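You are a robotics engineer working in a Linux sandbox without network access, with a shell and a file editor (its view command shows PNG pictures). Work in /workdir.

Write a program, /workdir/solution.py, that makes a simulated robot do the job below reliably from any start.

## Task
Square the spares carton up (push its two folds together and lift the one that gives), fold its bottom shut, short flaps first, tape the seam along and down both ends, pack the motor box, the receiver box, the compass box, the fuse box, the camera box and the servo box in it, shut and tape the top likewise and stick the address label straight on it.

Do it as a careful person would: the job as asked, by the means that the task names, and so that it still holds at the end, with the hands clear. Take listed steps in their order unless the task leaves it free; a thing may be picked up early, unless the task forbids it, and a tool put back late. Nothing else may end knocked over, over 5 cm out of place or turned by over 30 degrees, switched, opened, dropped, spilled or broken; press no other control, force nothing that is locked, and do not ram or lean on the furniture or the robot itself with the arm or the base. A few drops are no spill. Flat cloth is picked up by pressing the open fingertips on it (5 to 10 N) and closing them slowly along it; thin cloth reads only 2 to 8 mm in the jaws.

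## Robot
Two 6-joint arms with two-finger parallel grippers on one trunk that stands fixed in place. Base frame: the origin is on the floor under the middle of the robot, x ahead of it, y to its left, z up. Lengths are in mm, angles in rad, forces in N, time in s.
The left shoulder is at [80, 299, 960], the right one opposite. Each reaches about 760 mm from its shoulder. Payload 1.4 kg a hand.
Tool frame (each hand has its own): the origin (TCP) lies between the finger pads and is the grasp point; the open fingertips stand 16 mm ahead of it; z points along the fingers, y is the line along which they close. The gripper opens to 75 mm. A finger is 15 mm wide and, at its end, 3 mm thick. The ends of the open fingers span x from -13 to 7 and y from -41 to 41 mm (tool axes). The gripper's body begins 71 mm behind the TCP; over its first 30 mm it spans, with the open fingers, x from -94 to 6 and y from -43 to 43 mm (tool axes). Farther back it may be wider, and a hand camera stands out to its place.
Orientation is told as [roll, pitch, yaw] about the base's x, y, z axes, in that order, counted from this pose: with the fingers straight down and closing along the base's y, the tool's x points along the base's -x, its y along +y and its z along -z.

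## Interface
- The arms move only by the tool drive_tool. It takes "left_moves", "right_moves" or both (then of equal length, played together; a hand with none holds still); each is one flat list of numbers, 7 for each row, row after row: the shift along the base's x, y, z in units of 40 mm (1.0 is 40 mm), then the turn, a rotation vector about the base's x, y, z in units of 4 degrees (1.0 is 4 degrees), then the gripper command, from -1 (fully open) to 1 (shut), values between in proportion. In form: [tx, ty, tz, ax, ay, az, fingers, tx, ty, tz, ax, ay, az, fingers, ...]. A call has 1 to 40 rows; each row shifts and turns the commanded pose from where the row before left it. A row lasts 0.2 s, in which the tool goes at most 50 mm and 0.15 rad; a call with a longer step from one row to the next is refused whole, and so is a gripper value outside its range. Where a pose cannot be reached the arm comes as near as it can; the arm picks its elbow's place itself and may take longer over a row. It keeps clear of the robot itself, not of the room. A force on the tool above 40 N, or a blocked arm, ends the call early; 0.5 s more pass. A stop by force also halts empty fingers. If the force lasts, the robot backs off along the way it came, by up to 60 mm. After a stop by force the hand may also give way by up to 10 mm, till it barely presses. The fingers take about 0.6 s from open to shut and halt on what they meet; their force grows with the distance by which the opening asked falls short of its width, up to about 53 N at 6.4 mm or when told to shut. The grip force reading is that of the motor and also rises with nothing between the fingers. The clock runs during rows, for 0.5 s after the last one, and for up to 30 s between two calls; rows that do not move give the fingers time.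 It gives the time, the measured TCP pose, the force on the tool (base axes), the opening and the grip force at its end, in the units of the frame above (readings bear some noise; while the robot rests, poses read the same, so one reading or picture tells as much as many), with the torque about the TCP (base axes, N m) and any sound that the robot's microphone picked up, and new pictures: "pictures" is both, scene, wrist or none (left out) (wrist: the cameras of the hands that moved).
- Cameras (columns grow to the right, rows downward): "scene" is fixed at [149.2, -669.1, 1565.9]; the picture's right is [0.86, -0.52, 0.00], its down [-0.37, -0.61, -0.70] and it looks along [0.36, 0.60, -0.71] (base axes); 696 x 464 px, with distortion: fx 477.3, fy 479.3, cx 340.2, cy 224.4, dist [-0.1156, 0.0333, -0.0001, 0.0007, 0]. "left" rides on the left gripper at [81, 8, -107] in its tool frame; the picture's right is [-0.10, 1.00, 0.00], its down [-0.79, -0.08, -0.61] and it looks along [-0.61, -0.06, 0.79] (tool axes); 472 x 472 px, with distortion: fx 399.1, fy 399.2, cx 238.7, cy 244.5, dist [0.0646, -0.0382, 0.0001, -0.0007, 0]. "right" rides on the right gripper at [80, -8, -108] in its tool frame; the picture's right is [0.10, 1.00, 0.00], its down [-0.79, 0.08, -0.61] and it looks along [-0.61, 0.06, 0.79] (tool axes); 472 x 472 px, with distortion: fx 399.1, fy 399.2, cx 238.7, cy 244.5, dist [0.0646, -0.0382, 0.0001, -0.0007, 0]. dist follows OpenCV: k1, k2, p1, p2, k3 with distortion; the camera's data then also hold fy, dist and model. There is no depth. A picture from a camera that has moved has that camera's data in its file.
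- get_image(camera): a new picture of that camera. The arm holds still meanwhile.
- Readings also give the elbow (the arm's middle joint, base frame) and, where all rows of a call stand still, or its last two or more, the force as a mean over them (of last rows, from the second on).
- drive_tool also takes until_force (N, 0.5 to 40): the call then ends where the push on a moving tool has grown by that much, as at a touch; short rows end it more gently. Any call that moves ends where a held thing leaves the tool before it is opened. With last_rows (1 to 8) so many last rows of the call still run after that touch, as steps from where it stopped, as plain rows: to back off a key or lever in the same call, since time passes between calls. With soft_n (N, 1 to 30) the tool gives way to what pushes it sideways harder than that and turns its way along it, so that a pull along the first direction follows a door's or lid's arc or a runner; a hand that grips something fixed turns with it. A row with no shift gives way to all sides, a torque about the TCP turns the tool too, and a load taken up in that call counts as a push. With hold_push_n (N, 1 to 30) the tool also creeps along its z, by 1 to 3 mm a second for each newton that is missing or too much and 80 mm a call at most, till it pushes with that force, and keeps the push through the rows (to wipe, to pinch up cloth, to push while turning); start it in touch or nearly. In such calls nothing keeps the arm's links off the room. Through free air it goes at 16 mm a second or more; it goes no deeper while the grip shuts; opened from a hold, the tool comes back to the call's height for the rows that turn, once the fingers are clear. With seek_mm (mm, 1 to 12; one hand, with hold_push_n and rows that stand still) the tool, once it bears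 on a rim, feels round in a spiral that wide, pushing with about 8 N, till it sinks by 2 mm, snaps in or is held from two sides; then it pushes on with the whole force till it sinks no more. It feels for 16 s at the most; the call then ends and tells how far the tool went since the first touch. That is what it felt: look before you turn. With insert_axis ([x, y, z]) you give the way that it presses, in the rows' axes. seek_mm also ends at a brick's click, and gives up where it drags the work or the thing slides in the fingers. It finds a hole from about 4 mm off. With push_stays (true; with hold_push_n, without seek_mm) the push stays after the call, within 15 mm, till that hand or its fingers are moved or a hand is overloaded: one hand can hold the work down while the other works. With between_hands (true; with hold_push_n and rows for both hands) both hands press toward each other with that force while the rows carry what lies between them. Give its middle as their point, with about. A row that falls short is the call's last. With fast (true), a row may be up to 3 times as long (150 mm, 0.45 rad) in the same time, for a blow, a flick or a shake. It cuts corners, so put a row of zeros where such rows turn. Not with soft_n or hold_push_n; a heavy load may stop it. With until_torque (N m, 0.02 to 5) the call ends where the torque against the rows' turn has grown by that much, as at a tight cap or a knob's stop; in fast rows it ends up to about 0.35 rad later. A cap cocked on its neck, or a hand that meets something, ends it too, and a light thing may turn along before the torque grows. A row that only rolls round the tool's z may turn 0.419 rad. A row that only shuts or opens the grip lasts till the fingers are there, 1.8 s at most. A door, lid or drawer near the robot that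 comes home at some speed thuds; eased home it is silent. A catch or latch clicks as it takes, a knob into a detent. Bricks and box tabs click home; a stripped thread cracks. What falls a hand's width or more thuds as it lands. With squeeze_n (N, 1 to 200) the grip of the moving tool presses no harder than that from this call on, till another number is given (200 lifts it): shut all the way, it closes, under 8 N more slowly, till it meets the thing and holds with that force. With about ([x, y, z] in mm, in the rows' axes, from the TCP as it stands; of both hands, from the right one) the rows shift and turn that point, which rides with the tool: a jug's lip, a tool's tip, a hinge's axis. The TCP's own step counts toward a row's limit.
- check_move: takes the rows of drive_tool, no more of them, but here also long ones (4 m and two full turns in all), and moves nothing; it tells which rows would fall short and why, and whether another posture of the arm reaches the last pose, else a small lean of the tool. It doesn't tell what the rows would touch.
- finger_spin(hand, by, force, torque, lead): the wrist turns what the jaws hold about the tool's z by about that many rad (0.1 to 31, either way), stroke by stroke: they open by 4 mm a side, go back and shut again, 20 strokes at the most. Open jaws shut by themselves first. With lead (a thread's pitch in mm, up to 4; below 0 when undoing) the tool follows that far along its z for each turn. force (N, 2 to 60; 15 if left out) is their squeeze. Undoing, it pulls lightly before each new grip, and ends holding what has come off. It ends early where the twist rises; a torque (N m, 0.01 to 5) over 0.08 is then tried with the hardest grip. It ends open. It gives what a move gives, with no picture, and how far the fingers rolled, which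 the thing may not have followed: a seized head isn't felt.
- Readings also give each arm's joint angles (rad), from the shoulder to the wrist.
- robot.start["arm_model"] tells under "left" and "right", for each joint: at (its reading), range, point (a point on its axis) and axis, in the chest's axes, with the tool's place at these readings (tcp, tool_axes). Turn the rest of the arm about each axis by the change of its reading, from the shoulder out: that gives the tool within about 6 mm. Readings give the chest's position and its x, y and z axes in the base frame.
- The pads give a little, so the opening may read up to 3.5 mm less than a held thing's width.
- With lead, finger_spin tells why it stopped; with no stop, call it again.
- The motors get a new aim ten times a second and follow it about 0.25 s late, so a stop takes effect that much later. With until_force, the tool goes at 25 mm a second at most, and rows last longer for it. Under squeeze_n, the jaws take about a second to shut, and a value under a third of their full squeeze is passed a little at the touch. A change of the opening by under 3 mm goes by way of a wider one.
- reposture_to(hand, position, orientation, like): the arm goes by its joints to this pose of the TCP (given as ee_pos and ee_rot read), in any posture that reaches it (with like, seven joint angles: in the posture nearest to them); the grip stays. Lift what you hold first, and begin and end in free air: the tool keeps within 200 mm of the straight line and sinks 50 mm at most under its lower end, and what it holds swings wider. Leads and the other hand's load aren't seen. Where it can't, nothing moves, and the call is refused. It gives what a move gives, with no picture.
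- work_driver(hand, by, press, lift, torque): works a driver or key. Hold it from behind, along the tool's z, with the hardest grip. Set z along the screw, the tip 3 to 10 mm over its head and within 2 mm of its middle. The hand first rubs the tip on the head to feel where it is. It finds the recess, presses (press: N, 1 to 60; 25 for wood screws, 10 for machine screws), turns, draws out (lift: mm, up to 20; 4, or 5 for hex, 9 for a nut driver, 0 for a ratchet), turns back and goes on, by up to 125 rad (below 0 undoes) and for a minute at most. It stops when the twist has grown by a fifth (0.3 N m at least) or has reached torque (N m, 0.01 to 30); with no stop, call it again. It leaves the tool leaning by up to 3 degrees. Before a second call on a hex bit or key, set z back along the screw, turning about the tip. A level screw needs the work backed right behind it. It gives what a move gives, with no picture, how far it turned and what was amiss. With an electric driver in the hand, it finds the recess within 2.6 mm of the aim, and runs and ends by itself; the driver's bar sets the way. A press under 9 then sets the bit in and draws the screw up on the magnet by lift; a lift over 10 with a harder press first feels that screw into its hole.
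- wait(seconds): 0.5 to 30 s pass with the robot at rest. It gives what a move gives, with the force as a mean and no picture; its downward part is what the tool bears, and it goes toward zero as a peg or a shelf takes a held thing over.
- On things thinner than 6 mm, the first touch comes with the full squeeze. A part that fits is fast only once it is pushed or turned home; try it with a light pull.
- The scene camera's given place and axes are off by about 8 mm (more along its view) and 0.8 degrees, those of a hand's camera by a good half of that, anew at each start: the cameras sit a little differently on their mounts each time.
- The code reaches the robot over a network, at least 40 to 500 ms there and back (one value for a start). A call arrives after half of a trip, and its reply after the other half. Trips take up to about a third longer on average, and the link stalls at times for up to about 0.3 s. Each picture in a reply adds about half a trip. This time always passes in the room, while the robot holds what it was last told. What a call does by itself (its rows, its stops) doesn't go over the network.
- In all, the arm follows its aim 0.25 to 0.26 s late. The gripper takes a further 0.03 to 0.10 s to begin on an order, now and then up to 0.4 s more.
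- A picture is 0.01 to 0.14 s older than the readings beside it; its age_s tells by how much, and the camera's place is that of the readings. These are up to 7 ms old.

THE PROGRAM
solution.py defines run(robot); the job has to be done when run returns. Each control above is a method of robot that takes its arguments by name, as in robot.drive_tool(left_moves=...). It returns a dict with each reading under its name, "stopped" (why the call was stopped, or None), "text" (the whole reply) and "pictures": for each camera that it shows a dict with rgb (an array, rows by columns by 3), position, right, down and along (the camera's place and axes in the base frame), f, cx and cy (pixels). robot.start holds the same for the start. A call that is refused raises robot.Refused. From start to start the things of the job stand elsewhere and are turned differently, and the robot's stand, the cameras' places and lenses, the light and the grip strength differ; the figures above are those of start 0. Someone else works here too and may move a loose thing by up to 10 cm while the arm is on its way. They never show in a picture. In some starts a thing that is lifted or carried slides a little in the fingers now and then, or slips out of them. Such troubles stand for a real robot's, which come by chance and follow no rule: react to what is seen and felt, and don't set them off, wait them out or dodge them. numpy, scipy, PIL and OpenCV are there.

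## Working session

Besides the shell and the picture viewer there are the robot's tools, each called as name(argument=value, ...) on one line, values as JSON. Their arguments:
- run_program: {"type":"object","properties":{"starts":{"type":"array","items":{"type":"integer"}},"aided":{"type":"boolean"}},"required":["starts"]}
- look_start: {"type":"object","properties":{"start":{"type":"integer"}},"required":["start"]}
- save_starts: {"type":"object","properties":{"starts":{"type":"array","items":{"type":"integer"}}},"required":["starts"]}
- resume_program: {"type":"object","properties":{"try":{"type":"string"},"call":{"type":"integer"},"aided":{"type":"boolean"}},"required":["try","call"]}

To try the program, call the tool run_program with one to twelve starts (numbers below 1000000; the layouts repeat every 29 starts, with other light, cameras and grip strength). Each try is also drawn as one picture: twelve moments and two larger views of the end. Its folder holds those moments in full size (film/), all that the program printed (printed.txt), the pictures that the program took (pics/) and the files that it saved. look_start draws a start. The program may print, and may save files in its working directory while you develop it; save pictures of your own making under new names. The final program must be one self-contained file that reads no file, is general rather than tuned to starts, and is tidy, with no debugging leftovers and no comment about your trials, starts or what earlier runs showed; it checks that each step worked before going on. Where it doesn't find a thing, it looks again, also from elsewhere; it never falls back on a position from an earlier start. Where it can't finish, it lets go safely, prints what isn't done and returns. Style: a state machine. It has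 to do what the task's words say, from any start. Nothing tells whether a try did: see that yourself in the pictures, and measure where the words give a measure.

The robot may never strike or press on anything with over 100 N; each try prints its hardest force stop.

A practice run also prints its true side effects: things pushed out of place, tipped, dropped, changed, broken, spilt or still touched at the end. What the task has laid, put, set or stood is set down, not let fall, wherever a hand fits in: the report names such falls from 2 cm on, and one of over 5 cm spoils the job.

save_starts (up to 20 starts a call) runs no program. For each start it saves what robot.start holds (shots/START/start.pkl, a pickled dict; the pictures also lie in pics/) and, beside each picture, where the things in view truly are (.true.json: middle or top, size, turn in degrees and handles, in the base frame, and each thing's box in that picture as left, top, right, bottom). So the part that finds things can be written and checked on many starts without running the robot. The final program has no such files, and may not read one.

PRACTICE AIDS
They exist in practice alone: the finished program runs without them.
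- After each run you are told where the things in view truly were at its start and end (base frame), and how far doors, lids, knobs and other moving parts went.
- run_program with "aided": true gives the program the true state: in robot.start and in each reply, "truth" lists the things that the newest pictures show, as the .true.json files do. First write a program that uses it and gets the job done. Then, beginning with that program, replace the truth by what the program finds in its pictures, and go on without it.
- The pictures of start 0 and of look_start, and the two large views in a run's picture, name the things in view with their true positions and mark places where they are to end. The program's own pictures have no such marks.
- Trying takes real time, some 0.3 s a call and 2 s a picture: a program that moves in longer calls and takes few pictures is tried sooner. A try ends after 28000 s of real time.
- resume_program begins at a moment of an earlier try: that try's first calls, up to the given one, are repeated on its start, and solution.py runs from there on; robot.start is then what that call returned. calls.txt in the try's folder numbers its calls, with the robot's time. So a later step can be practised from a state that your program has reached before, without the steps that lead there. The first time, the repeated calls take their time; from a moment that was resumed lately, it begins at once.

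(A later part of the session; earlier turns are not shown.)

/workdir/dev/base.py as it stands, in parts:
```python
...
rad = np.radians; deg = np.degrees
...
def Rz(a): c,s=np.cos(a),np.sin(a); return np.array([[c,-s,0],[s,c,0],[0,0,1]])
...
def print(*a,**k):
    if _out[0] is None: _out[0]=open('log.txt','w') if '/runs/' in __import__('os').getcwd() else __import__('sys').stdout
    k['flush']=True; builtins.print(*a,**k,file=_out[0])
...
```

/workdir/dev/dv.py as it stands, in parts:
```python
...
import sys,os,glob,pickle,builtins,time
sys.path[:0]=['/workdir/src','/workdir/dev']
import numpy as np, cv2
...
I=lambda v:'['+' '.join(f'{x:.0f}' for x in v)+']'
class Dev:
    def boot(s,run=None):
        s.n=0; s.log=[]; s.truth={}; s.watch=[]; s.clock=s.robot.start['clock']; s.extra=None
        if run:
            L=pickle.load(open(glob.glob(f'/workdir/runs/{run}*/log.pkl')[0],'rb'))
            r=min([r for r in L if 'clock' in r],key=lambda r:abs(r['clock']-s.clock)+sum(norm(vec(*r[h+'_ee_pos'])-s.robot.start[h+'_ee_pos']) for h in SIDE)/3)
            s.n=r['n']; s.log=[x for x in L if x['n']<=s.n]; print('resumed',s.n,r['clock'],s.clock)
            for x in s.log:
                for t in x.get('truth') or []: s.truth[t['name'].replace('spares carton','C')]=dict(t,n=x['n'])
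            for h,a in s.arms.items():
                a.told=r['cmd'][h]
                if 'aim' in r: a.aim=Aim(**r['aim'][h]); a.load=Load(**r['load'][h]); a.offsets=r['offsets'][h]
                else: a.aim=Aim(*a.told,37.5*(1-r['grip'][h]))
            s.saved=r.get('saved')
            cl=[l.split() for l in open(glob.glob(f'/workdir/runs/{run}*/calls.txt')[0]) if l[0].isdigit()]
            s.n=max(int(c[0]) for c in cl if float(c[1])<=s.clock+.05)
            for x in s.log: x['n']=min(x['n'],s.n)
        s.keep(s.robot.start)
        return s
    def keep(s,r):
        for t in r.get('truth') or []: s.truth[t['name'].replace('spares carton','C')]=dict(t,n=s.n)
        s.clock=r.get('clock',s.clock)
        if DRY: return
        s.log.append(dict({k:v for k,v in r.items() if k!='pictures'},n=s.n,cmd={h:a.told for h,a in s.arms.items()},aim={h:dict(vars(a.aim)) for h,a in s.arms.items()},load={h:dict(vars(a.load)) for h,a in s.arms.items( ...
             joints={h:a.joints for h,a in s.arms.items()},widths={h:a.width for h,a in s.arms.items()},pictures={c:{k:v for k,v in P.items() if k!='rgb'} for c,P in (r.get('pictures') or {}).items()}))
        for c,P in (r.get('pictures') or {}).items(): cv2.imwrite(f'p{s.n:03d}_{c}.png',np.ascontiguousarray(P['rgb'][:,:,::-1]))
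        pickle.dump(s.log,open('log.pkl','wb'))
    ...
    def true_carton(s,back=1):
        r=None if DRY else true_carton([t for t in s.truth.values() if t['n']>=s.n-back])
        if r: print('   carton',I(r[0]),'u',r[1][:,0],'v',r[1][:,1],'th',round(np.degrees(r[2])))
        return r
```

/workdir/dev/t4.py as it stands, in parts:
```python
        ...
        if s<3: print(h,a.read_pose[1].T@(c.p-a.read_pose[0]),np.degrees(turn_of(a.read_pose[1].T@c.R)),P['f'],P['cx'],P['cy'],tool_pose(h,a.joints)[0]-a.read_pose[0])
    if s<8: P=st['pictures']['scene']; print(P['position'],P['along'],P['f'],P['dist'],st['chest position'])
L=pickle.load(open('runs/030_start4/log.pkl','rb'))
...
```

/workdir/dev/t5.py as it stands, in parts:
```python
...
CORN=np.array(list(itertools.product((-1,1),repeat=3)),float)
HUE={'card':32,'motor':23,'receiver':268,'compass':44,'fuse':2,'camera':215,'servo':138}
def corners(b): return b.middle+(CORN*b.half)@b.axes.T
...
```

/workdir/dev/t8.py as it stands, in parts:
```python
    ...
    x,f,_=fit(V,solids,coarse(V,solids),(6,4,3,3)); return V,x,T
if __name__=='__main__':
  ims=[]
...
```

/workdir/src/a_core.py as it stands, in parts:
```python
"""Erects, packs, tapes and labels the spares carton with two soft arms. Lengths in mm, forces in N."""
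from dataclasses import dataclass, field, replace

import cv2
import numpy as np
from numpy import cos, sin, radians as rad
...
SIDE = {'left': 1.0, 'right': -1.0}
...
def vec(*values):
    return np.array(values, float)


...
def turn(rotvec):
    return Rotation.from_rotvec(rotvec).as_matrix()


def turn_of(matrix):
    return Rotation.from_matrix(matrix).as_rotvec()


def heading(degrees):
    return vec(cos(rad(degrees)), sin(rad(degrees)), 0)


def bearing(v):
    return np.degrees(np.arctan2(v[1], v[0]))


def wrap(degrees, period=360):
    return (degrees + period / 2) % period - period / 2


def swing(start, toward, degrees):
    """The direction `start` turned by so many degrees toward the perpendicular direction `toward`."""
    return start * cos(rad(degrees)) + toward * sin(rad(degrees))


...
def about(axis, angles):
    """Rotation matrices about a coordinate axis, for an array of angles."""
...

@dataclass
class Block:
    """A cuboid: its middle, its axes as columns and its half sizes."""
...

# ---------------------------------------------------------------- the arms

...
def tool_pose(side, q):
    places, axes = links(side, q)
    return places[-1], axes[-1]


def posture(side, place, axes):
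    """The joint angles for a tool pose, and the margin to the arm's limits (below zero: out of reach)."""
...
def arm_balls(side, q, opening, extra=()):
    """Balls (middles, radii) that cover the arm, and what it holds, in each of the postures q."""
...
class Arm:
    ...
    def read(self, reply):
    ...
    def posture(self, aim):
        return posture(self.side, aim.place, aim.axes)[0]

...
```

View /workdir/v/a.png

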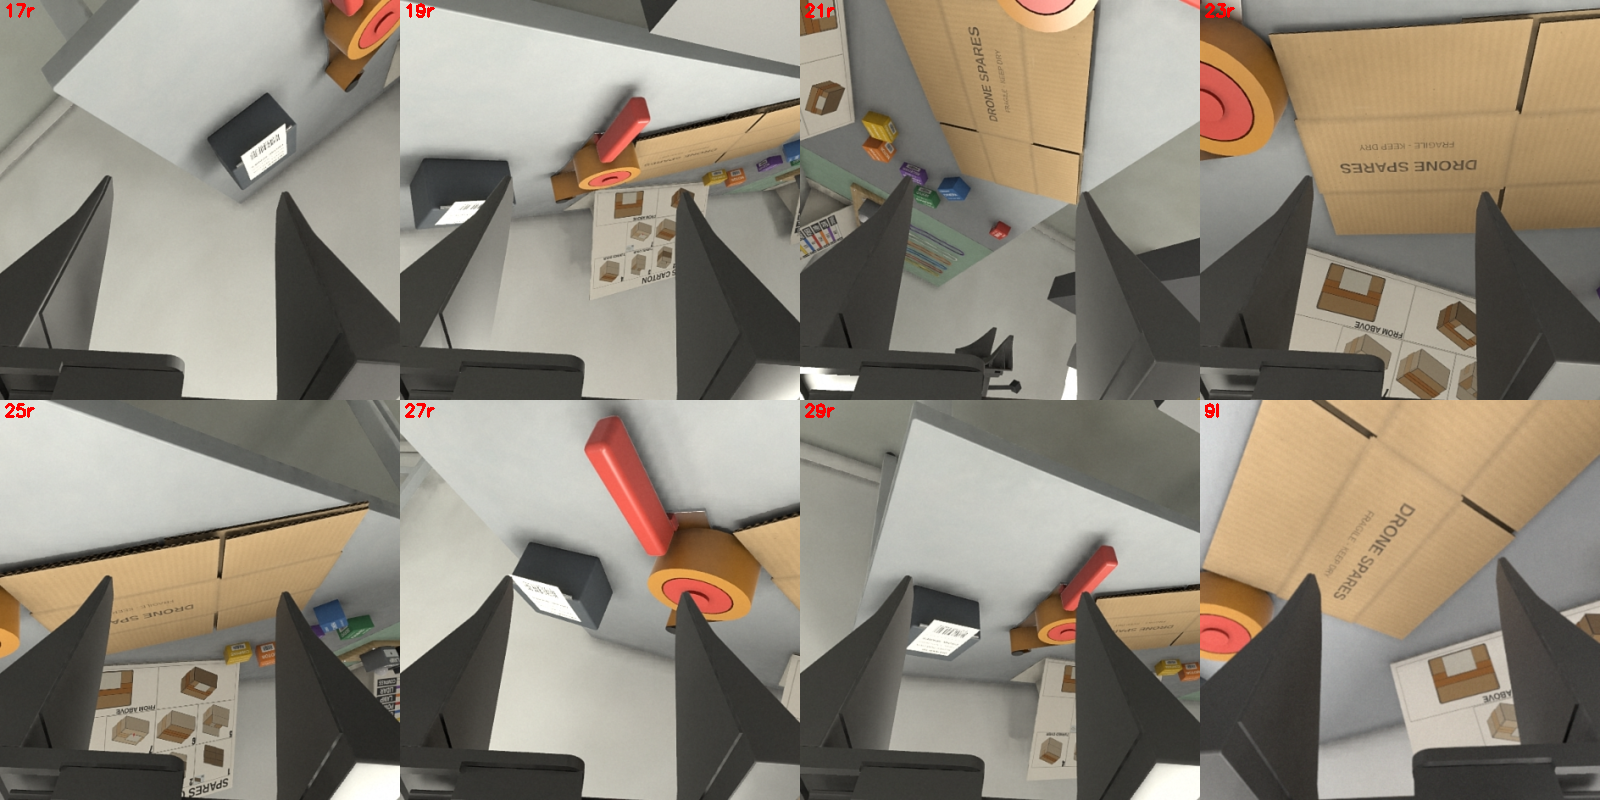

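```bash
cd /workdir && mkdir -p old && cp -r src dev old/ && python3 - <<'E'
s=open('src/a_core.py').read()
a=s.index('@dataclass\nclass Block'); b=s.index('# ---------------------------------------------------------------- the arms')
s=s[:a]+'''CUBE = np.array(list(product((-1.0, 1.0), repeat=3)))
GLOBE = np.array([swing(heading(a), Z, e) for a in range(9, 360, 18) for e in (-89, -45, -1, 1, 45, 89)])


@dataclass
class Block:
    """A cuboid: its middle, its axes as columns, its half sizes, its colour and the radii by which it is rounded."""
    middle: np.ndarray
    axes: np.ndarray
    half: np.ndarray
    tint: str = ''
    radii: tuple = ()

    def distance(self, points):
        over = abs((points - self.middle) @ self.axes) - self.half
        return norm(np.maximum(over, 0), axis=-1) + np.minimum(over.max(-1), 0)

    def corners(self):
        local = np.sign(GLOBE) * (self.half - self.radii) + GLOBE * self.radii if self.radii else CUBE * self.half
        return self.middle + local @ self.axes.T

    def hides(self, eye, points):
        start, rays = (eye - self.middle) @ self.axes, (points - eye) @ self.axes + 1e-9
        near, far = np.sort([(-self.half - start) / rays, (self.half - start) / rays], axis=0)
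        return np.maximum(near.max(-1), 0) < np.minimum(far.min(-1), 1 - 2 / norm(rays, axis=-1))


def block(middle, size, tint='', radii=()):
    return Block(vec(*middle), np.eye(3), vec(*size) / 2, tint, radii)


'''+s[b:]
s=s.replace('from dataclasses import dataclass, field, replace\n','from dataclasses import dataclass, field, replace\nfrom functools import cached_property\nfrom itertools import product\n')
open('src/a_core.py','w').write(s)
E
cat > src/b_things.py <<'E'
from a_core import *  # build: skip


# ---------------------------------------------------------------- the things

WALLS = ('front', 'right', 'back', 'left')
FLAPS = [(wall, end) for end in (-1, 1) for wall in WALLS]
FLAP, CARD = 80.0, 3.0
BOXES = {'motor': ((46, 46, 38), 'orange'), 'receiver': ((58, 38, 24), 'purple'), 'compass': ((50, 50, 28), 'yellow'),
         'fuse': ((56, 36, 26), 'red'), 'camera': ((56, 44, 36), 'blue'), 'servo': ((60, 48, 28), 'green')}
SHAPES = {name: [block((0, 0, size[2] / 2), size, tint)] for name, (size, tint) in BOXES.items()}
SHAPES['gun'] = [block((-230, 33, 0), (127, 28, 32), 'red', (6, 6, 6)), block((-104, 59, 25), (74, 74, 1), 'red', (37, 37, 0)),
                 block((-104, 59, 0), (107, 107, 48), 'tape', (53.5, 53.5, 0)), block((-22, 16, 0), (70, 58, 54))]
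SHAPES['label'] = [block((0, 0, 0), (114, 76, 0.2), 'white')]
SHAPES['feeder'] = [block((26, 0, -38), (118, 120, 74), 'dark'), *SHAPES['label']]


@dataclass
class Thing:
    """Something rigid: its name, the place of its origin and its axes as columns."""
    name: str
    place: np.ndarray
    axes: np.ndarray

    @cached_property
    def blocks(self):
        return [replace(b, middle=self.at(*b.middle), axes=self.axes @ b.axes) for b in SHAPES[self.name]]

    def at(self, *local):
        return self.place + self.axes @ vec(*local)

    def varied(self, change):
        """The thing, shifted along its own axes and turned about them (in degrees)."""
        return replace(self, place=self.at(*change[:3]), axes=self.axes @ turn(rad(change[3:6])))

    def slid(self, place, degrees):
        """The thing at another place of the same height, turned about the vertical."""
        return replace(self, place=vec(*place[:2], self.place[2]), axes=turn(Z * rad(degrees)) @ self.axes)


@dataclass
class Carton(Thing):
    """Its origin is its middle; its axes run along the front wall, from bottom to top and from front to back."""
    shear: float = 90.0
    flaps: np.ndarray = field(default_factory=lambda: np.zeros(8))

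    def wall(self, name):
        """Middle of a wall's inner face, its outward normal, its half length and its half height."""
        u, _, w = self.axes.T
        side, normal = swing(u, w, self.shear), swing(u, w, self.shear - 90)
        shift, out = {'front': (-80 * side, -w), 'back': (80 * side, w), 'left': (-110 * u, -normal), 'right': (110 * u, normal)}[name]
        return (self.place + shift, out, *((110, 50.5) if name in ('front', 'back') else (80, 47)))

    @cached_property
    def blocks(self):
        """The four walls, the four bottom flaps and the four top flaps."""
        up, found = self.axes[:, 1], {}
        for name in WALLS:
            middle, out, length, height = self.wall(name)
            middle, along = middle + out * CARD / 2, np.cross(up, out)
            found[name] = Block(middle, np.array([along, up, out]).T, vec(length, height, CARD / 2), 'card')
            for end in (-1, 1):
                reach, face = (swing(up * end, -out, self.flaps[FLAPS.index((name, end))] + more) for more in (0, 90))
                found[name, end] = Block(middle + up * end * height + reach * FLAP / 2, np.array([along, reach, face]).T,
                                         vec(length - 3, FLAP / 2, CARD / 2), 'card')
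        return [found[key] for key in (*WALLS, *FLAPS)]

    def varied(self, change):
        """As any thing, and sheared and with its flaps turned; lying, it keeps its front wall at the same height."""
        shear, moved = self.shear + change[6], super().varied(change)
        rise = 80 * (sin(rad(shear)) - sin(rad(self.shear))) * self.axes[2, 2] * Z
        return replace(moved, place=moved.place + rise, shear=shear, flaps=self.flaps + change[7:])
E
cat > src/c_sight.py <<'E'
from b_things import *  # build: skip


# ---------------------------------------------------------------- seeing

MOUNTS = {'left': (vec(79.8, 8.1, -107.9), turn([-0.4971, -0.5479, 1.6013])),
          'right': (vec(79.8, -8.1, -107.9), turn([-0.5337, -0.4848, 1.4151]))}
JOINT_DOUBT, MOUNT_DOUBT = rad([1, 1, 1.5, 3, 2, 3]), vec(4, 4, 5, 0.008, 0.008, 0.008)
DOUBTS = {'scene': vec(10, 10, 15, 0.016, 0.016, 0.016), **dict.fromkeys(SIDE, np.r_[MOUNT_DOUBT, JOINT_DOUBT])}
PLAY = {'scene': vec(1, 1, 2, 0.001, 0.001, 0.001), **dict.fromkeys(SIDE, np.r_[0.7, 0.7, 0.7, rad([0.05] * 3 + [0.2] * 6)])}
HUES = {'red': (2, 15, 0.55), 'orange': (22, 13, 0.65), 'tape': (30, 14, 0.6), 'card': (34, 20, 0.33), 'yellow': (49, 15, 0.65),
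        'green': (138, 25, 0.42), 'blue': (215, 22, 0.52), 'purple': (268, 25, 0.42)}
SEEN_TIP = vec(3, 1.2, 16)


def sample(image, pixels):
    return map_coordinates(image, [pixels[..., 1], pixels[..., 0]], order=1, mode='nearest')


class View:
    """One picture, freed of distortion and colour cast, with the camera's pose as the robot reads it."""

    def __init__(self, camera, picture, arms):
        self.camera = camera
        self.focal, self.centre = vec(picture['f'], picture.get('fy', picture['f'])), vec(picture['cx'], picture['cy'])
        lens = np.array([[self.focal[0], 0, self.centre[0]], [0, self.focal[1], self.centre[1]], [0, 0, 1]])
        self.size = picture['rgb'].shape[1::-1]
        maps = cv2.initUndistortRectifyMap(lens, vec(*picture.get('dist', [0] * 5)), None, lens, self.size, cv2.CV_32FC1)
        rgb = cv2.remap(np.float32(picture['rgb']), *maps, cv2.INTER_LINEAR, borderMode=cv2.BORDER_REPLICATE)
        rgb = cv2.GaussianBlur(rgb, (0, 0), 0.7) + 1
        grey = rgb[(rgb.min(-1) > 0.82 * rgb.max(-1)) & (abs(rgb.max(-1) - 160) < 85)]
        grey = grey if len(grey) > 3000 else np.full((1, 3), 150.0)
        self.rgb = np.float32(rgb / np.median(grey / grey.mean(1, keepdims=True), 0) / np.median(grey))
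        self.hue, self.saturation, self.value = cv2.split(cv2.cvtColor(self.rgb, cv2.COLOR_RGB2HSV))
        self.given = vec(*picture['position']), turn(turn_of(np.column_stack([picture[k] for k in ('right', 'down', 'along')])))
        self.arms = {side: (arm.joints, arm.width) for side, arm in arms.items()}
        if camera in SIDE:
            axes = self.given[1] @ MOUNTS[camera][1].T
            self.joints = posture(camera, self.given[0] - axes @ MOUNTS[camera][0], axes)[0]
        self.place, self.axes = self.given
        self.open = np.ones(self.value.shape, np.float32)
        self.tints = {}

    def eye(self, errors):
        """The camera's true pose, given the errors of its mount and, for a hand's camera, of the joints."""
        place, axes = self.given
        if self.camera in SIDE:
            place, axes = tool_pose(self.camera, self.joints + errors[6:])
            place, axes = place + axes @ MOUNTS[self.camera][0], axes @ MOUNTS[self.camera][1]
        return place + axes @ errors[:3], axes @ turn(errors[3:6])

    def settle(self, errors):
        """Takes the camera's true pose and marks where the robot's own arms are in the way."""
        self.place, self.axes = self.eye(errors[self.camera])
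        self.open[:] = 0
        self.open[7:-7, 7:-7] = 1
        for side, (joints, width) in self.arms.items():
            if side == self.camera:
                place, axes = tool_pose(side, self.joints + errors[side][6:])
                finger = np.array([(x, width / 2 + y, z) for z, xs, ys in [(18, (-12, 6), (-2, 5)), (-42, (-50, 8), (-2, 27)),
                                                                           (-71, (-94, 8), (-3, 28))] for x in xs for y in ys])
                for solid in (finger, finger * vec(1, -1, 1), block((-42, 0, -80), (104, 130, 26)).corners()):
                    cv2.fillConvexPoly(self.open, cv2.convexHull(np.int32(self.pixels(place + solid @ axes.T))), 0)
                continue
            middles, radii = arm_balls(side, joints + errors[side][6:], width)
            for pixel, depth, radius in zip(self.pixels(middles[0]), self.depths(middles[0]), radii):
                if depth > radius:
                    cv2.circle(self.open, np.int32(pixel), int((radius + 14) * self.focal[0] / depth), 0, -1)

    def depths(self, points):
        return (points - self.place) @ self.axes[:, 2]

    def pixels(self, points):
        local = (points - self.place) @ self.axes
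        return local[..., :2] / np.maximum(local[..., 2:], 10) * self.focal + self.centre

    def tint(self, name):
        """How much each pixel has a colour, from 0 to 1."""
        if name not in self.tints:
            if name in HUES:
                hue, width, full = HUES[name]
                share = np.clip(1.25 * self.saturation / full - 0.25, 0, 1) * np.clip((width - abs(wrap(self.hue - hue))) / 6, 0, 1)
            else:
                share = (0.85 - self.value) / 0.4 if name == 'dark' else (self.value - 0.6) / 0.9
                share = np.clip(share, 0, 1) * np.clip(((0.45 if name == 'dark' else 0.3) - self.saturation) / 0.2, 0, 1)
            self.tints[name] = np.float32(share)
        return self.tints[name]

    def evidence(self, name):
        """1 where a colour shows, -1 where it does not and 0 where nothing can be seen."""
        return cv2.GaussianBlur(np.clip(4 * self.tint(name) - 2, -1, 1) * self.open, (0, 0), 1.5)

    def outline(self, blocks):
        """Points that should show on the outlines of the blocks: two corners and a share for each, its normal and its block."""
        corners = [b.corners() for b in blocks]
        firsts, stacked = np.cumsum([0] + [len(c) for c in corners]), np.concatenate(corners)
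        pixels, ahead = self.pixels(stacked), self.depths(stacked) > 10
        covered, rows = {}, [np.zeros((0, 4))]
        for index, b in enumerate(blocks):
            own = slice(firsts[index], firsts[index + 1])
            if b.tint and ahead[own].any():
                hull = firsts[index] + cv2.convexHull(np.float32(pixels[own]), returnPoints=False)[:, 0]
                cover = covered.setdefault(b.tint, np.zeros_like(self.open))
                cv2.fillConvexPoly(cover, np.int32(pixels[hull] * 8), 1, shift=3)
                following = np.roll(hull, -1)
                lengths = norm(pixels[following] - pixels[hull], axis=1) * (ahead[hull] & ahead[following])
                marks = np.r_[0, np.cumsum(np.minimum(lengths, 400))]
                edge, share = np.divmod(np.interp(np.arange(2, marks[-1], 7), marks, range(len(marks))), 1)
                edge = edge.astype(int)
                keep = (np.minimum(share, 1 - share) * lengths[edge] > 2) | bool(b.radii)
                rows.append(np.c_[hull[edge], following[edge], share, np.full(len(edge), index)][keep])
        rows = np.concatenate(rows)
        a, b, owner = rows[:, [0, 1, 3]].astype(int).T
        points = stacked[a] + rows[:, 2:3] * (stacked[b] - stacked[a])
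        normals = (pixels[b] - pixels[a])[:, ::-1] * (1, -1)
        normals /= norm(normals, axis=1, keepdims=True) + 1e-9
        spots = self.pixels(points)
        shows = (sample(self.open, spots + 3 * normals) > 0.9) & (sample(self.open, spots - 3 * normals) > 0.9)
        for index, other in enumerate(blocks):
            own, others = shows & (owner == index), shows & (owner != index)
            shows[others] = ~other.hides(self.place, points[others])
            for step in (2.5, 6) if own.any() else ():
                shows[own] &= sample(covered[other.tint], spots[own] + step * normals[own]) < 0.3
        return a[shows], b[shows], rows[shows, 2:3], points[shows], normals[shows], owner[shows]

    def edges(self, tint, spots, normals, reach):
        """How far along its normal from each spot the colour ends (nan where it does not)."""
        steps = np.arange(-reach - 3, reach + 4)
        line = spots[:, None] + steps[:, None] * normals[:, None]
        share = sample(self.tint(tint), line)
        drop = (share[:, :-6] + share[:, 1:-5] + share[:, 2:-4] - share[:, 4:-2] - share[:, 5:-1] - share[:, 6:]) / 3
        drop *= sample(self.open, line[:, 6:])
        best = (drop * (1 - 0.4 * abs(steps[3:-3]) / reach)).argmax(1)
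        fine = steps[best + 3, None] + np.arange(-2, 2.1, 0.5)
        colours = np.stack([sample(self.rgb[..., k], spots[:, None] + fine[..., None] * normals[:, None]) for k in range(3)], -1)
        slope = (np.diff(colours, axis=1) ** 2).sum(-1) + 1e-9
        return np.where(drop[np.arange(len(best)), best] > 0.3, (slope * (fine[:, 1:] - 0.25)).sum(1) / slope.sum(1), np.nan)


@dataclass
class Finding:
    """A thing as the pictures show it, the number of outline points that should show and the share of them that does."""
    thing: Thing
    count: int
    support: float
    doubt: np.ndarray


class Sight:
    """Fits the things' shapes to pictures, and with them the errors of the cameras' mounts and of the joints."""

    def __init__(self):
        self.errors = {camera: np.zeros(len(doubt)) for camera, doubt in DOUBTS.items()}
        self.tips = {}
        self.random = np.random.default_rng(0)

    def find_tips(self, side, views):
        """The open fingertips are the highest points of what stays dark in all pictures of a hand."""
        value = np.max([view.value for view in views], 0)
        _, labels = cv2.connectedComponents(cv2.morphologyEx(np.uint8(value < 0.62 * np.median(value[:170])), cv2.MORPH_OPEN, None))
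        rows, columns = np.nonzero(np.isin(labels, labels[380]) & (labels > 0))
        halves = [(abs(columns - middle) < 50) & (rows > 150) for middle in (135, 345)]
        tops = [half & (rows < rows[half].min() + 4) for half in halves]
        self.tips[side] = (np.array([(columns[top].mean(), rows[top].min()) for top in tops]) - views[0].centre) / views[0].focal
        self.errors[side][:3] = least_squares(lambda shift: self.tip_misses(side, np.r_[shift, 0, 0, 0]), np.zeros(3)).x

    def tip_misses(self, side, errors):
        place, axes = MOUNTS[side]
        local = (((SEEN_TIP + 37.5 * Y) * [(1, -1, 1), (1, 1, 1)] - place) @ axes - errors[:3]) @ turn(errors[3:6])
        return 400 * (local[:, :2] / local[:, 2:] - self.tips[side]).ravel()

    def probes(self, thing):
        """Points within the coloured parts of a thing, by colour."""
        points = {}
        for b in thing.blocks:
            if b.tint:
                corners = b.corners()[::7 if b.radii else 1]
                points.setdefault(b.tint, []).extend([*(b.middle + share * (corners - b.middle) for share in (0.92, 0.55))])
        return {tint: self.random.permutation(np.concatenate(found))[:90] for tint, found in points.items()}

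    def best_of(self, score, tried, jitter, rounds=7):
        """Improves on the best of the tried guesses by ever smaller random changes."""
        for k in range(rounds):
            best = tried[np.argsort(-score(tried))[:60 // (k + 1)]]
            tried = np.r_[best, best[self.random.integers(len(best), size=500)] + self.random.normal(size=(500, len(jitter))) * jitter * 0.65 ** k]
        return tried[score(tried).argmax()]

    def seek(self, thing, views, span, degrees, shun=()):
        """The thing, slid by up to span (x, y) and turned by up to so many degrees to where its colours show best."""
        probes = {tint: points - thing.place for tint, points in self.probes(thing).items()}
        maps = [(view, tint, view.evidence(tint)) for view in views for tint in probes]
        limits = vec(*span, degrees)

        def score(guesses):
            places = thing.place + guesses * (1, 1, 0)
            points = {tint: places[:, None] + p @ about(2, rad(guesses[:, 2])).swapaxes(1, 2) for tint, p in probes.items()}
            total = sum(cv2.remap(seen, np.float32(view.pixels(points[tint])), None, cv2.INTER_LINEAR).mean(1) for view, tint, seen in maps)
            return total - 99 * sum(b.distance(places) < 25 for b in shun) - 99 * (abs(guesses) > 1.3 * limits).any(1)

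        count = int(np.clip(np.prod(span) / 60, 600, 6000))
        best = self.best_of(score, self.random.uniform(-1, 1, (count, 3)) * limits, np.minimum(limits / 3, (20, 20, 25)))
        return thing.slid(thing.place + best, best[2])

    def align(self, side, views, things):
        """A first guess at an arm's joint errors: those with which known things fall on their colours in its pictures."""
        maps = [(view, view.evidence(tint), points) for thing in things for tint, points in self.probes(thing).items() for view in views]
        mount = MOUNTS[side][0] + MOUNTS[side][1] @ self.errors[side][:3]

        def score(guesses):
            total = -0.03 * ((guesses / JOINT_DOUBT) ** 2).sum(1)
            poses = {view: tool_pose(side, view.joints + guesses) for view in views}
            for view, seen, points in maps:
                places, axes = poses[view]
                local = (points - (places + axes @ mount)[:, None]) @ (axes @ MOUNTS[side][1])
                pixels = local[..., :2] / np.maximum(local[..., 2:], 10) * view.focal + view.centre
                total += cv2.remap(seen, np.float32(pixels), None, cv2.INTER_LINEAR).sum(1) / 30
            return total

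        self.errors[side][6:] = self.best_of(score, self.random.normal(size=(2000, 6)) * JOINT_DOUBT, JOINT_DOUBT / 2)

    def fit(self, views, wanted, others=(), reaches=(12, 8, 5, 3, 3), calibrate=False):
        """Fits outlines to edges. `wanted` pairs each thing with the doubt in each of its ways to vary."""
        sizes = [len(doubt) for _, doubt in wanted] + [len(PLAY[view.camera]) for view in views] + [len(d) for d in DOUBTS.values()]
        slots = dict(zip([*range(len(wanted)), *views, *DOUBTS], np.split(np.arange(sum(sizes)), np.cumsum(sizes))))
        state = np.zeros(sum(sizes))
        for camera, doubt in DOUBTS.items():
            state[slots[camera]] = self.errors[camera] / doubt

        def varied(k, step=0.0):
            return wanted[k][0].varied((state[slots[k]] + step) * wanted[k][1])

        def corners(thing):
            return np.concatenate([b.corners() for b in thing.blocks])

        for reach in reaches:
            things = [varied(k) for k in range(len(wanted))]
            blocks = [b for thing in things for b in thing.blocks]
            owners = np.repeat(range(len(things)), [len(thing.blocks) for thing in things])
            slopes = [np.array([(corners(varied(k, step)) - base) / 0.01 if doubt else 0 * base
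                                for step, doubt in zip(0.01 * np.eye(sizes[k]), wanted[k][1])])
                      for k, base in enumerate(map(corners, things))]
            firsts = np.cumsum([0] + [slope.shape[1] for slope in slopes])
            rows, misses, whose = [], [], []
            for view in views:
                errors = self.errors[view.camera] + state[slots[view]] * PLAY[view.camera]
                view.settle({**self.errors, view.camera: errors})
                outline = view.outline(blocks + [replace(b, tint='') for thing in others for b in thing.blocks])
                a, b, share, points, normals, owner = outline
                spots, miss = view.pixels(points), np.zeros(len(points))
                for index in set(owner):
                    miss[owner == index] = view.edges(blocks[index].tint, spots[owner == index], normals[owner == index], reach)
                pull = np.c_[normals * view.focal, -(normals * (spots - view.centre)).sum(1)] @ view.axes.T / view.depths(points)[:, None]
                row = np.zeros((len(points), len(state)))
                for k, slope in enumerate(slopes):
                    own = owners[owner] == k
                    moved = slope[:, a[own] - firsts[k]] * (1 - share[own]) + slope[:, b[own] - firsts[k]] * share[own]
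                    row[np.ix_(own, slots[k])] = (moved * pull[own]).sum(-1).T
                for k, step in enumerate(1e-4 * np.eye(len(errors))):
                    place, axes = view.eye(errors + step)
                    slope = -(pull * (place - view.place + np.cross(turn_of(axes @ view.axes.T), points - view.place))).sum(1) / 1e-4
                    row[:, slots[view][k]] = slope * PLAY[view.camera][k]
                    row[:, slots[view.camera][k]] = slope * DOUBTS[view.camera][k] * calibrate
                rows.append(row), misses.append(miss), whose.append(owners[owner])
            for side in SIDE if calibrate else ():
                miss, row = self.tip_misses(side, self.errors[side]), np.zeros((4, len(state)))
                row[:, slots[side]] = np.array([self.tip_misses(side, self.errors[side] + step) - miss for step in np.diag(DOUBTS[side])]).T
                rows.append(row), misses.append(-miss), whose.append(np.full(4, -1))
            rows, misses, whose = map(np.concatenate, (rows, misses, whose))
            row, miss, step = rows[~np.isnan(misses)], misses[~np.isnan(misses)], 0 * state
            for scale in np.geomspace(reach, max(reach / 5, 0.8), 5):
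                weights = 1 / (1 + ((miss - row @ step) / scale) ** 2) / max(scale, 1.5) ** 2
                normal = row.T @ (row * weights[:, None]) + np.eye(len(state))
                step = np.linalg.solve(normal, row.T @ (weights * miss) - state)
            state += step
            for camera in DOUBTS if calibrate else ():
                self.errors[camera] = state[slots[camera]] * DOUBTS[camera]
        good, doubts = abs(misses - rows @ step) < 2, np.sqrt(np.diag(np.linalg.inv(normal)))
        return [Finding(varied(k), (whose == k).sum(), good[whose == k].sum() / max((whose == k).sum(), 1), doubts[slots[k]] * doubt)
                for k, (_, doubt) in enumerate(wanted)]
E
cat > dev/see.py <<'E'
from dv import *
from c_sight import *
import types
def load_views(run,sel=None):
    d=glob.glob(f'/workdir/runs/{run}')[0]; L=pickle.load(open(d+'/log.pkl','rb')); out=[]
    for r in L:
        for c,P in r['pictures'].items():
            f=f"{d}/p{r['n']:03d}_{c}.png"
            if (sel is not None and r['n'] not in sel) or not os.path.exists(f): continue
            v=View(c,dict(P,rgb=cv2.imread(f)[:,:,::-1]),{h:types.SimpleNamespace(joints=r['joints'][h],width=r['widths'][h]) for h in SIDE}); v.n=r['n']; out.append(v)
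    return out,L
def draw(v,things,H=400,crop=False):
    im=np.clip(v.rgb*140*(.6+.4*v.open[...,None]),0,255).astype(np.uint8)[:,:,::-1].copy(); k=H/im.shape[0]; o=np.zeros(2)
    B=[b for t in things for b in t.blocks]; a,b,sh,P,N,ow=v.outline(B); px=v.pixels(P)
    if v.camera=='scene':
        c=v.pixels(vec(450,0,800)); r=min(int((300 if crop else 620)*v.focal[0]/v.depths(vec(450,0,800))),230); o=np.clip(c-r,0,vec(*v.size)-2*r).astype(int); im=im[o[1]:o[1]+2*r,o[0]:o[0]+2*r]; k=H/(2*r)
    im=cv2.resize(im,(H,H),interpolation=cv2.INTER_AREA if k<1 else cv2.INTER_CUBIC)
    for i in set(ow):
        m=v.edges(B[i].tint,px[ow==i],N[ow==i],3)
        for p,e in zip(px[ow==i],m): cv2.circle(im,((p-o+.5)*k-.5).round().astype(int),1,(0,255,0) if abs(e)<2 else (255,0,255),-1)
    cv2.putText(im,f'{getattr(v,"n","")}{v.camera[0]}',(4,16),0,.55,(0,0,255),2); return im
def sheet(ims,cols,f='/workdir/v/a.png'):
    ims=ims+[ims[0]*0]*(-len(ims)%cols); cv2.imwrite(f,np.vstack([np.hstack(ims[i:i+cols]) for i in range(0,len(ims),cols)]))
def truths(T):
    T={t['name']:t for t in T}; o={}; Rz=lambda a:turn(Z*rad(a))
    for k in BOXES:
        if k+' box' in T: t=T[k+' box']; o[k]=Thing(k,vec(*t['centre'])-Z*t['size'][2]/2,Rz(t['yaw']))
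    if 'red tape gun' in T: t=T['red tape gun']; o['gun']=Thing('gun',vec(*t['centre'])+Rz(t['yaw'])@vec(141,-50,0),Rz(t['yaw']))
    if 'address label' in T: t=T['address label']; o['feeder']=o['label']=Thing('feeder',vec(*t['centre']),Rz(t['yaw']+90))
    r=true_carton(T.values())
    if r: o['carton']=Carton('carton',r[0],r[1],np.degrees(r[2]),vec(*[T.get(f'spares carton {w} {"bottom" if e<0 else "top"} flap',{}).get('now',np.nan) for w,e in FLAPS]))
    return o
def diff(a,t):
    per={'motor':90,'compass':90}.get(a.name,180 if a.name in BOXES else 360)
    return f"{a.name[:4]}{I(np.r_[(a.place-t.place)[:2 if abs(a.place[2]-t.place[2])<1.5 else 3],wrap(bearing(a.axes[:,0])-bearing(t.axes[:,0]),per)])}"
E
cat > dev/t10.py <<'E'
import sys; sys.path.insert(0,'/workdir/dev')
from see import *
FLATD=vec(30,30,0,0,0,20)
def blank():
    o={'carton':Carton('carton',vec(450,80,746.1),turn(-Z*np.pi/2),2.2),'gun':Thing('gun',vec(600,-300,769),np.eye(3)),'feeder':Thing('feeder',vec(500,-430,815),np.eye(3))}
    return o|{k:Thing(k,vec(490,290,740),np.eye(3)) for k in BOXES}
def seekall(S,views):
    T={}
    for k,t in blank().items(): T[k]=S.seek(t,views,(300,330 if k in BOXES else 250),60 if k in('feeder','gun') else 180,T['gun'].blocks if k in BOXES else ())
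    return T
def doubt(k): return np.r_[FLATD,.3,[.3]*8] if k=='carton' else FLATD
def survey(run,verbose=True):
    V,L=load_views(run); V=[v for v in V if v.camera=='scene' or v.arms[v.camera][1]>70]; S=Sight(); TT=truths([t for r in L for t in r.get('truth') or []]); t0=time.time()
    for h in SIDE: S.find_tips(h,[v for v in V if v.camera==h])
    tipmount={h:S.errors[h][:3].copy() for h in SIDE}
    for v in V: v.settle(S.errors)
    sc=[v for v in V if v.camera=='scene']; T=seekall(S,sc)
    F=S.fit(sc,[(t,doubt(k)) for k,t in T.items()],reaches=(5,3,3))
    rep=lambda F:print(f'{time.time()-t0:.0f}s',' '.join(diff(f.thing,TT[f.thing.name])+f'{f.support:.1f}' for f in F if f.thing.name in TT))
    if verbose: rep(F)
    good=[f.thing for f in F if f.support>.5]
    for h in SIDE: S.align(h,[v for v in V if v.camera==h],good)
    F=S.fit(V,[(t,doubt(t.name)) for t in good],reaches=(16,12,8,5),calibrate=True)
    T=seekall(S,V)
    F=S.fit(V,[(t,doubt(k)) for k,t in T.items()],calibrate=True); rep(F)
    if verbose:
        for h in SIDE: print('   ',h,tipmount[h].round(1),S.errors[h][:3].round(1),np.degrees(S.errors[h][3:]).round(1),S.tip_misses(h,S.errors[h]).round(1))
    return S,V,F,TT
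if __name__=='__main__':
    S,V,F,TT=survey(sys.argv[1])
    sheet([draw(v,[f.thing for f in F]) for v in V if v.n in(3,9,15,17,19,27,29,30)],4)
E
time python3 dev/t10.py 031_start9
```

```text
1s cart[12 4 -1]1.0 gun[8 0 0]0.9 feed[-183 -16 -71]0.0 moto[22 14 1]0.9 rece[21 14 -1]0.8 comp[20 11 1]0.9 fuse[17 17 -2]1.0 came[17 13 3]1.0 serv[22 19 -1]0.9
6s cart[-0 0 -2 -179]0.9 gun[-2 3 1]0.8 feed[-2 0 0]0.6 moto[-3 -1 -1]0.9 rece[-1 -0 1]0.9 comp[-2 -1 -0]0.8 fuse[2 -0 -1]1.0 came[0 -0 0]0.9 serv[-0 0 -1]0.9
    left [-1.5  2.   8.6] [1.4 2.2 2.1] [-0.1 -0.5 -0.3 -0.1  0.6 -0.6 -0.4  0.5 -0.9] [ 0.7 -0.6 -9.7  2.1]
    right [ 2.5 -4.8 -2. ] [ 1.2 -0.9 -7.7] [ 0.  -0.1 -0.1 -1.3  0.6  0.5 -0.5  3.  -2. ] [  8.1  -7.6   0.4 -10.7]
real	0m8.756s
user	0m8.062s
sys	0m0.509s
```

View /workdir/v/a.png

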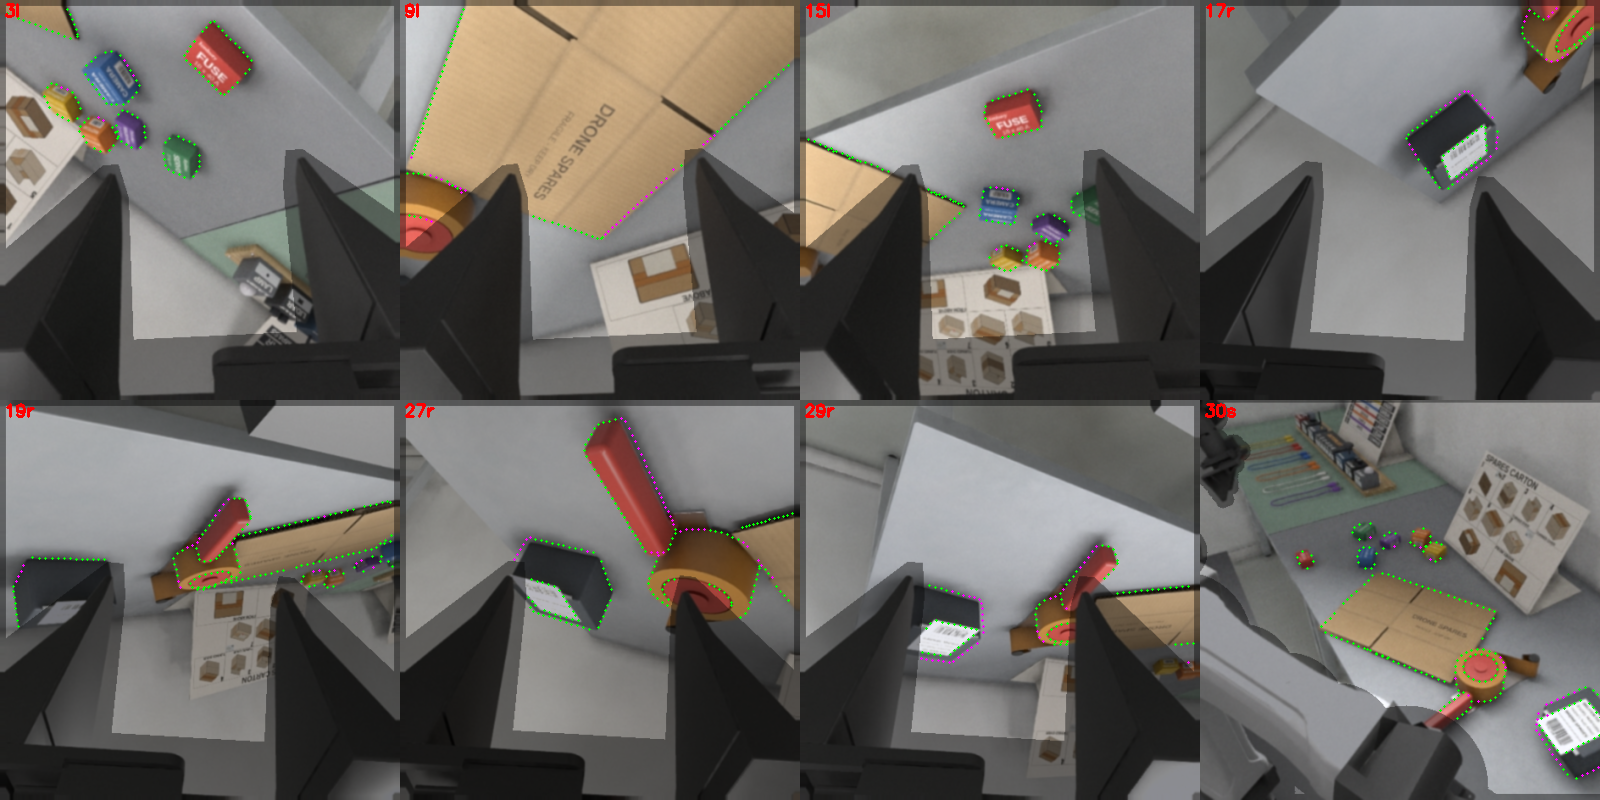

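```bash
cd /workdir && cat > dev/t4.py <<'E'
import sys; sys.path.insert(0,'/workdir/dev')
from see import *
ims=[]
for st in (2,3,5,7,9,13,19,25):
    V,L=load_views(f'031_start{st}'); row=[]
    for h in SIDE:
        m=np.mean([np.minimum(v.value+v.saturation,1.1) for v in V if v.camera==h],0)
        for c in (135,345): row.append(cv2.resize(np.uint8(m[170:260,c-45:c+45]*230),None,fx=2,fy=2,interpolation=cv2.INTER_CUBIC))
    ims.append(np.hstack(row))
sheet(ims,2)
E
python3 dev/t4.py
```

```text
(no output)
```

View /workdir/v/a.png

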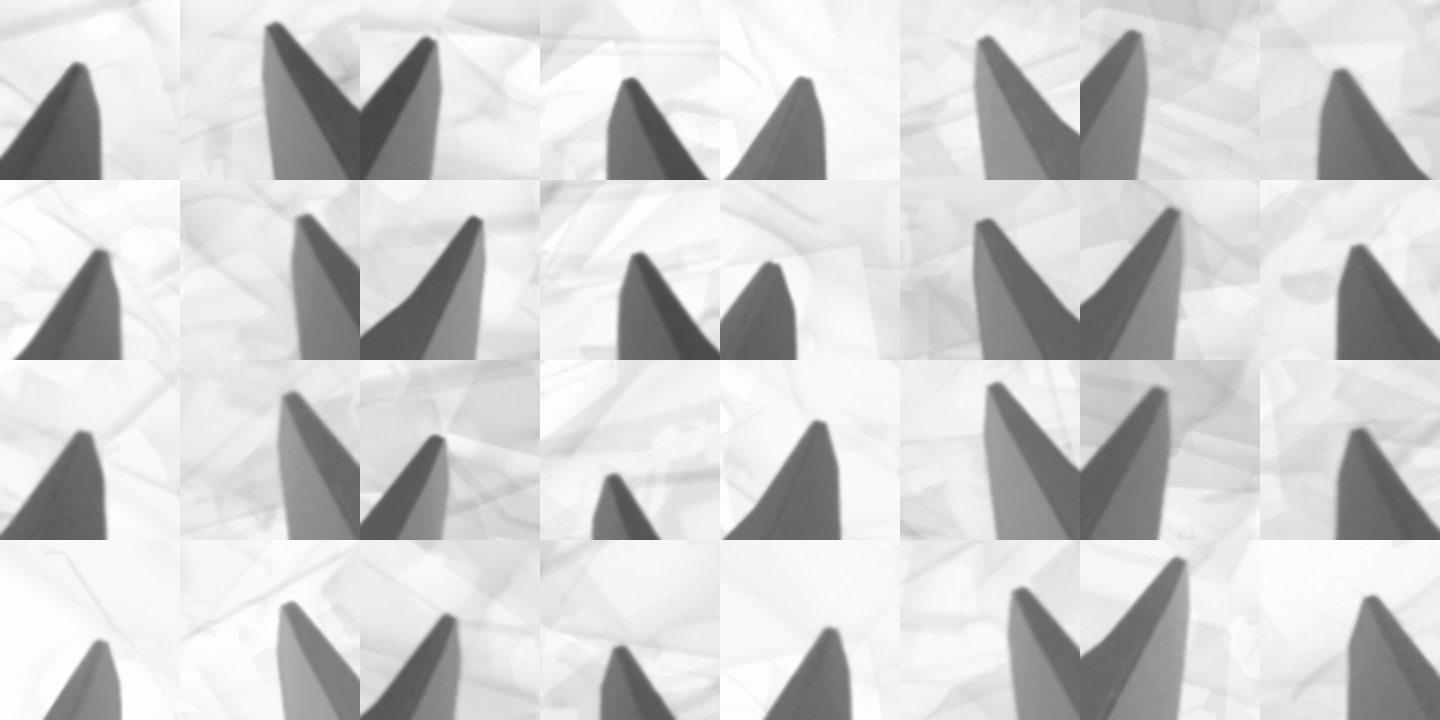

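```bash
cd /workdir && python3 - <<'E'
s=open('src/c_sight.py').read()
a=s.index('        value = np.max([view.value'); b=s.index('        self.errors[side][:3] = least_squares')
s=s[:a]+'''        light = np.uint8(230 * np.mean([np.minimum(view.value + view.saturation, 1.1) for view in views], 0))
        tips = []
        for left in (85, 295):
            _, dark = cv2.threshold(light[155:275, left:left + 100], 0, 1, cv2.THRESH_BINARY_INV | cv2.THRESH_OTSU)
            _, labels, sizes, _ = cv2.connectedComponentsWithStats(cv2.morphologyEx(dark, cv2.MORPH_OPEN, None))
            rows, columns = np.nonzero(labels == 1 + sizes[1:, cv2.CC_STAT_AREA].argmax())
            tips.append((left + columns[rows < rows.min() + 4].mean(), 155 + rows.min()))
        self.tips[side] = (tips - views[0].centre) / views[0].focal
'''+s[b:]
open('src/c_sight.py','w').write(s)
s=open('dev/t10.py').read()
s=s.replace("""    F=S.fit(V,[(t,doubt(k)) for k,t in T.items()],calibrate=True); rep(F)""","""    F=S.fit(V,[(t,doubt(k)) for k,t in T.items()],reaches=(12,8,5)); T={f.thing.name:f.thing for f in F}
    def slits(C):
        P=np.array([[C.at(-30+ds,e*t,6) for ds in range(-4,5)] for e in (1,-1) for t in range(62,122,6)]); r=[]
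        for v in V:
            px=v.pixels(P); val=sample(v.value,px); r+=list((1-val.min(1)/val.max(1))[sample(v.open,px).min(1)>.9])
        return np.median(r)
    c=[T['carton'],T['carton'].slid(T['carton'].place,180)]; T['carton']=max(c,key=slits)
    if verbose: print('    slits',[round(slits(x),2) for x in c])
    F=S.fit(V,[(t,doubt(k)) for k,t in T.items()],reaches=(8,5,3,3),calibrate=True); rep(F)""")
open('dev/t10.py','w').write(s)
E
cat > dev/t11.py <<'E'
import sys; sys.path.insert(0,'/workdir/dev')
from t10 import *
@dataclass
class Sh(Thing):
    p: np.ndarray=None
    @cached_property
    def blocks(s):
        p=s.p
        if s.name=='gun': B=[block(p[0:3],p[3:6],'red',(p[6],)*3),block((p[7],p[8],p[9]),(2*p[10],2*p[10],1),'red',(p[10],p[10],0)),block((p[7],p[8],p[11]),(2*p[12],2*p[12],p[13]),'tape',(p[12],p[12],0)),SHAPES['gun'][3]]
        else: B=[block((p[0],0,-38),(p[1],p[2],74),'dark',(p[3],)*3),block((0,0,p[4]),(p[5],p[6],.2),'white')]
        return [replace(b,middle=s.at(*b.middle),axes=s.axes@b.axes) for b in B]
    def varied(s,c): return replace(Thing.varied(s,c),p=s.p+c[6:])
P0={'gun':vec(-230,33,0,127,28,32,6,-104,59,25,37,0,53.5,48),'feeder':vec(26,118,120,3,0,114,76)}
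A={k:[] for k in P0}; TM=[]
for st in sys.argv[1:]:
    S,V,F,TT=survey(f'031_start{st}',False)
    W=[(Sh(f.thing.name,TT[f.thing.name].place,TT[f.thing.name].axes,P0[f.thing.name]),np.r_[.5,.5,0,0,0,.3,[4]*len(P0[f.thing.name])]) if f.thing.name in P0 else (f.thing,doubt(f.thing.name)) for f in F]
    F=S.fit(V,W,reaches=(6,4,3,3),calibrate=True)
    for f in F:
        if f.thing.name in P0: A[f.thing.name].append(f.thing.p)
    for h in SIDE: TM.append(np.r_[S.errors[h][:3],S.tip_misses(h,S.errors[h])])
for k in A: print(k,np.median(A[k],0),np.std(A[k],0))
print(np.mean(TM,0),np.std(TM,0))
E
time python3 dev/t11.py 2 3 5 7 9 13 14 17 19 20 22 25
```

```text
6s cart[1 5 1]1.0 gun[6 9 2]0.8 feed[11 5 1]0.6 moto[-3 3 1]1.0 rece[-4 5 1]0.8 comp[-3 4 0]0.9 fuse[-3 5 1]1.0 came[-3 7 1]0.9 serv[-4 6 1]1.0
6s cart[1 2 0]1.0 gun[2 4 1]0.8 feed[9 -3 -1]0.6 moto[1 1 0]0.9 rece[1 3 1]0.9 comp[1 1 0]0.9 fuse[1 2 -0]1.0 came[1 2 -0]1.0 serv[-0 2 0]1.0
8s cart[-2 9 1]1.0 gun[3 13 2]0.9 feed[8 11 -1]0.7 moto[-6 8 0]1.0 rece[-6 7 0]1.0 comp[-8 9 1]1.0 fuse[-5 12 2]0.9 came[-6 10 0]1.0 serv[-7 11 1]0.9
6s cart[-1 -3 -1]1.0 gun[-7 -5 -1]0.8 feed[-10 -7 -1]0.8 moto[6 -3 0]1.0 rece[3 -2 -1]1.0 comp[-0 -6 -1]1.0 fuse[2 -5 -1]0.8 came[-4 -7 -2]0.9 serv[3 -3 -1]1.0
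6s cart[1 -1 -0]1.0 gun[0 1 0]0.8 feed[1 -2 -0]0.7 moto[-0 -3 -1]0.9 rece[1 -3 -0]0.9 comp[0 -3 0]0.9 fuse[3 -2 -1]1.0 came[2 -2 0]0.9 serv[2 -2 -1]0.9
7s cart[14 -1 -0]1.0 gun[12 1 0]0.8 feed[13 -2 -0]0.7 moto[15 -1 -0]1.0 rece[15 0 -0]1.0 comp[15 0 -0]1.0 fuse[14 -1 -0]0.9 came[13 -1 -1]0.9 serv[15 0 -1]0.7
7s cart[9 3 1]1.0 gun[13 7 1]0.8 feed[16 2 1]0.7 moto[5 -0 1]0.8 rece[2 2 0]1.0 comp[4 3 2]0.9 fuse[3 1 0]0.9 came[4 5 1]0.9 serv[1 5 1]0.8
7s cart[-10 6 1]1.0 gun[-3 9 1]0.9 feed[1 4 1]0.7 moto[-15 5 1]1.0 rece[-17 4 1]1.0 comp[-17 7 1]0.8 fuse[-14 7 0]0.9 came[-12 8 1]0.9 serv[-14 9 1]0.9
7s cart[0 12 2]1.0 gun[14 22 3]0.8 feed[19 20 2]0.7 moto[-6 8 3]0.7 rece[-13 13 2]0.9 comp[-10 15 2]0.9 fuse[-9 11 2]0.9 came[-8 21 3]0.9 serv[-14 8 2]0.9
6s cart[6 2 -0]1.0 gun[4 2 -0]0.9 feed[6 -1 -1]0.6 moto[7 2 0]1.0 rece[7 1 -0]1.0 comp[7 1 -0]0.9 fuse[6 2 -0]1.0 came[7 2 -0]1.0 serv[6 2 -0]1.0
6s cart[-4 0 0]1.0 gun[-3 3 1]0.8 feed[-3 21 -37]0.1 moto[-6 -1 0]0.9 rece[-6 0 0]1.0 comp[-6 1 -0]1.0 fuse[-5 1 0]0.9 came[-6 -0 0]0.9 serv[-5 0 1]0.8
7s cart[4 -0 0]1.0 gun[5 2 1]0.8 feed[14 0 0]0.6 moto[4 -0 1]0.8 rece[4 0 -0]0.9 comp[4 -0 0]1.0 fuse[5 -0 -0]1.0 came[5 1 0]0.9 serv[5 -0 0]0.9
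gun [-227.84   32.82    1.14  130.61   22.37   32.94    5.65 -104.32   59.64   24.91   36.89    0.78   53.19   50.5 ] [2.31 1.03 0.38 1.31 0.59 0.23 0.51 1.69 1.51 0.46 0.29 0.43 0.44 0.38]
feeder [ 29.97 110.42 118.35   2.38   0.77 115.24  76.72] [0.77 1.13 0.5  1.54 0.44 1.24 0.61]
[-0.2   0.95 -1.52  3.6   0.33 -4.48  0.53] [2.7  2.76 5.29 2.72 0.92 4.13 1.25]
real	1m50.111s
user	1m57.275s
sys	0m1.662s
```

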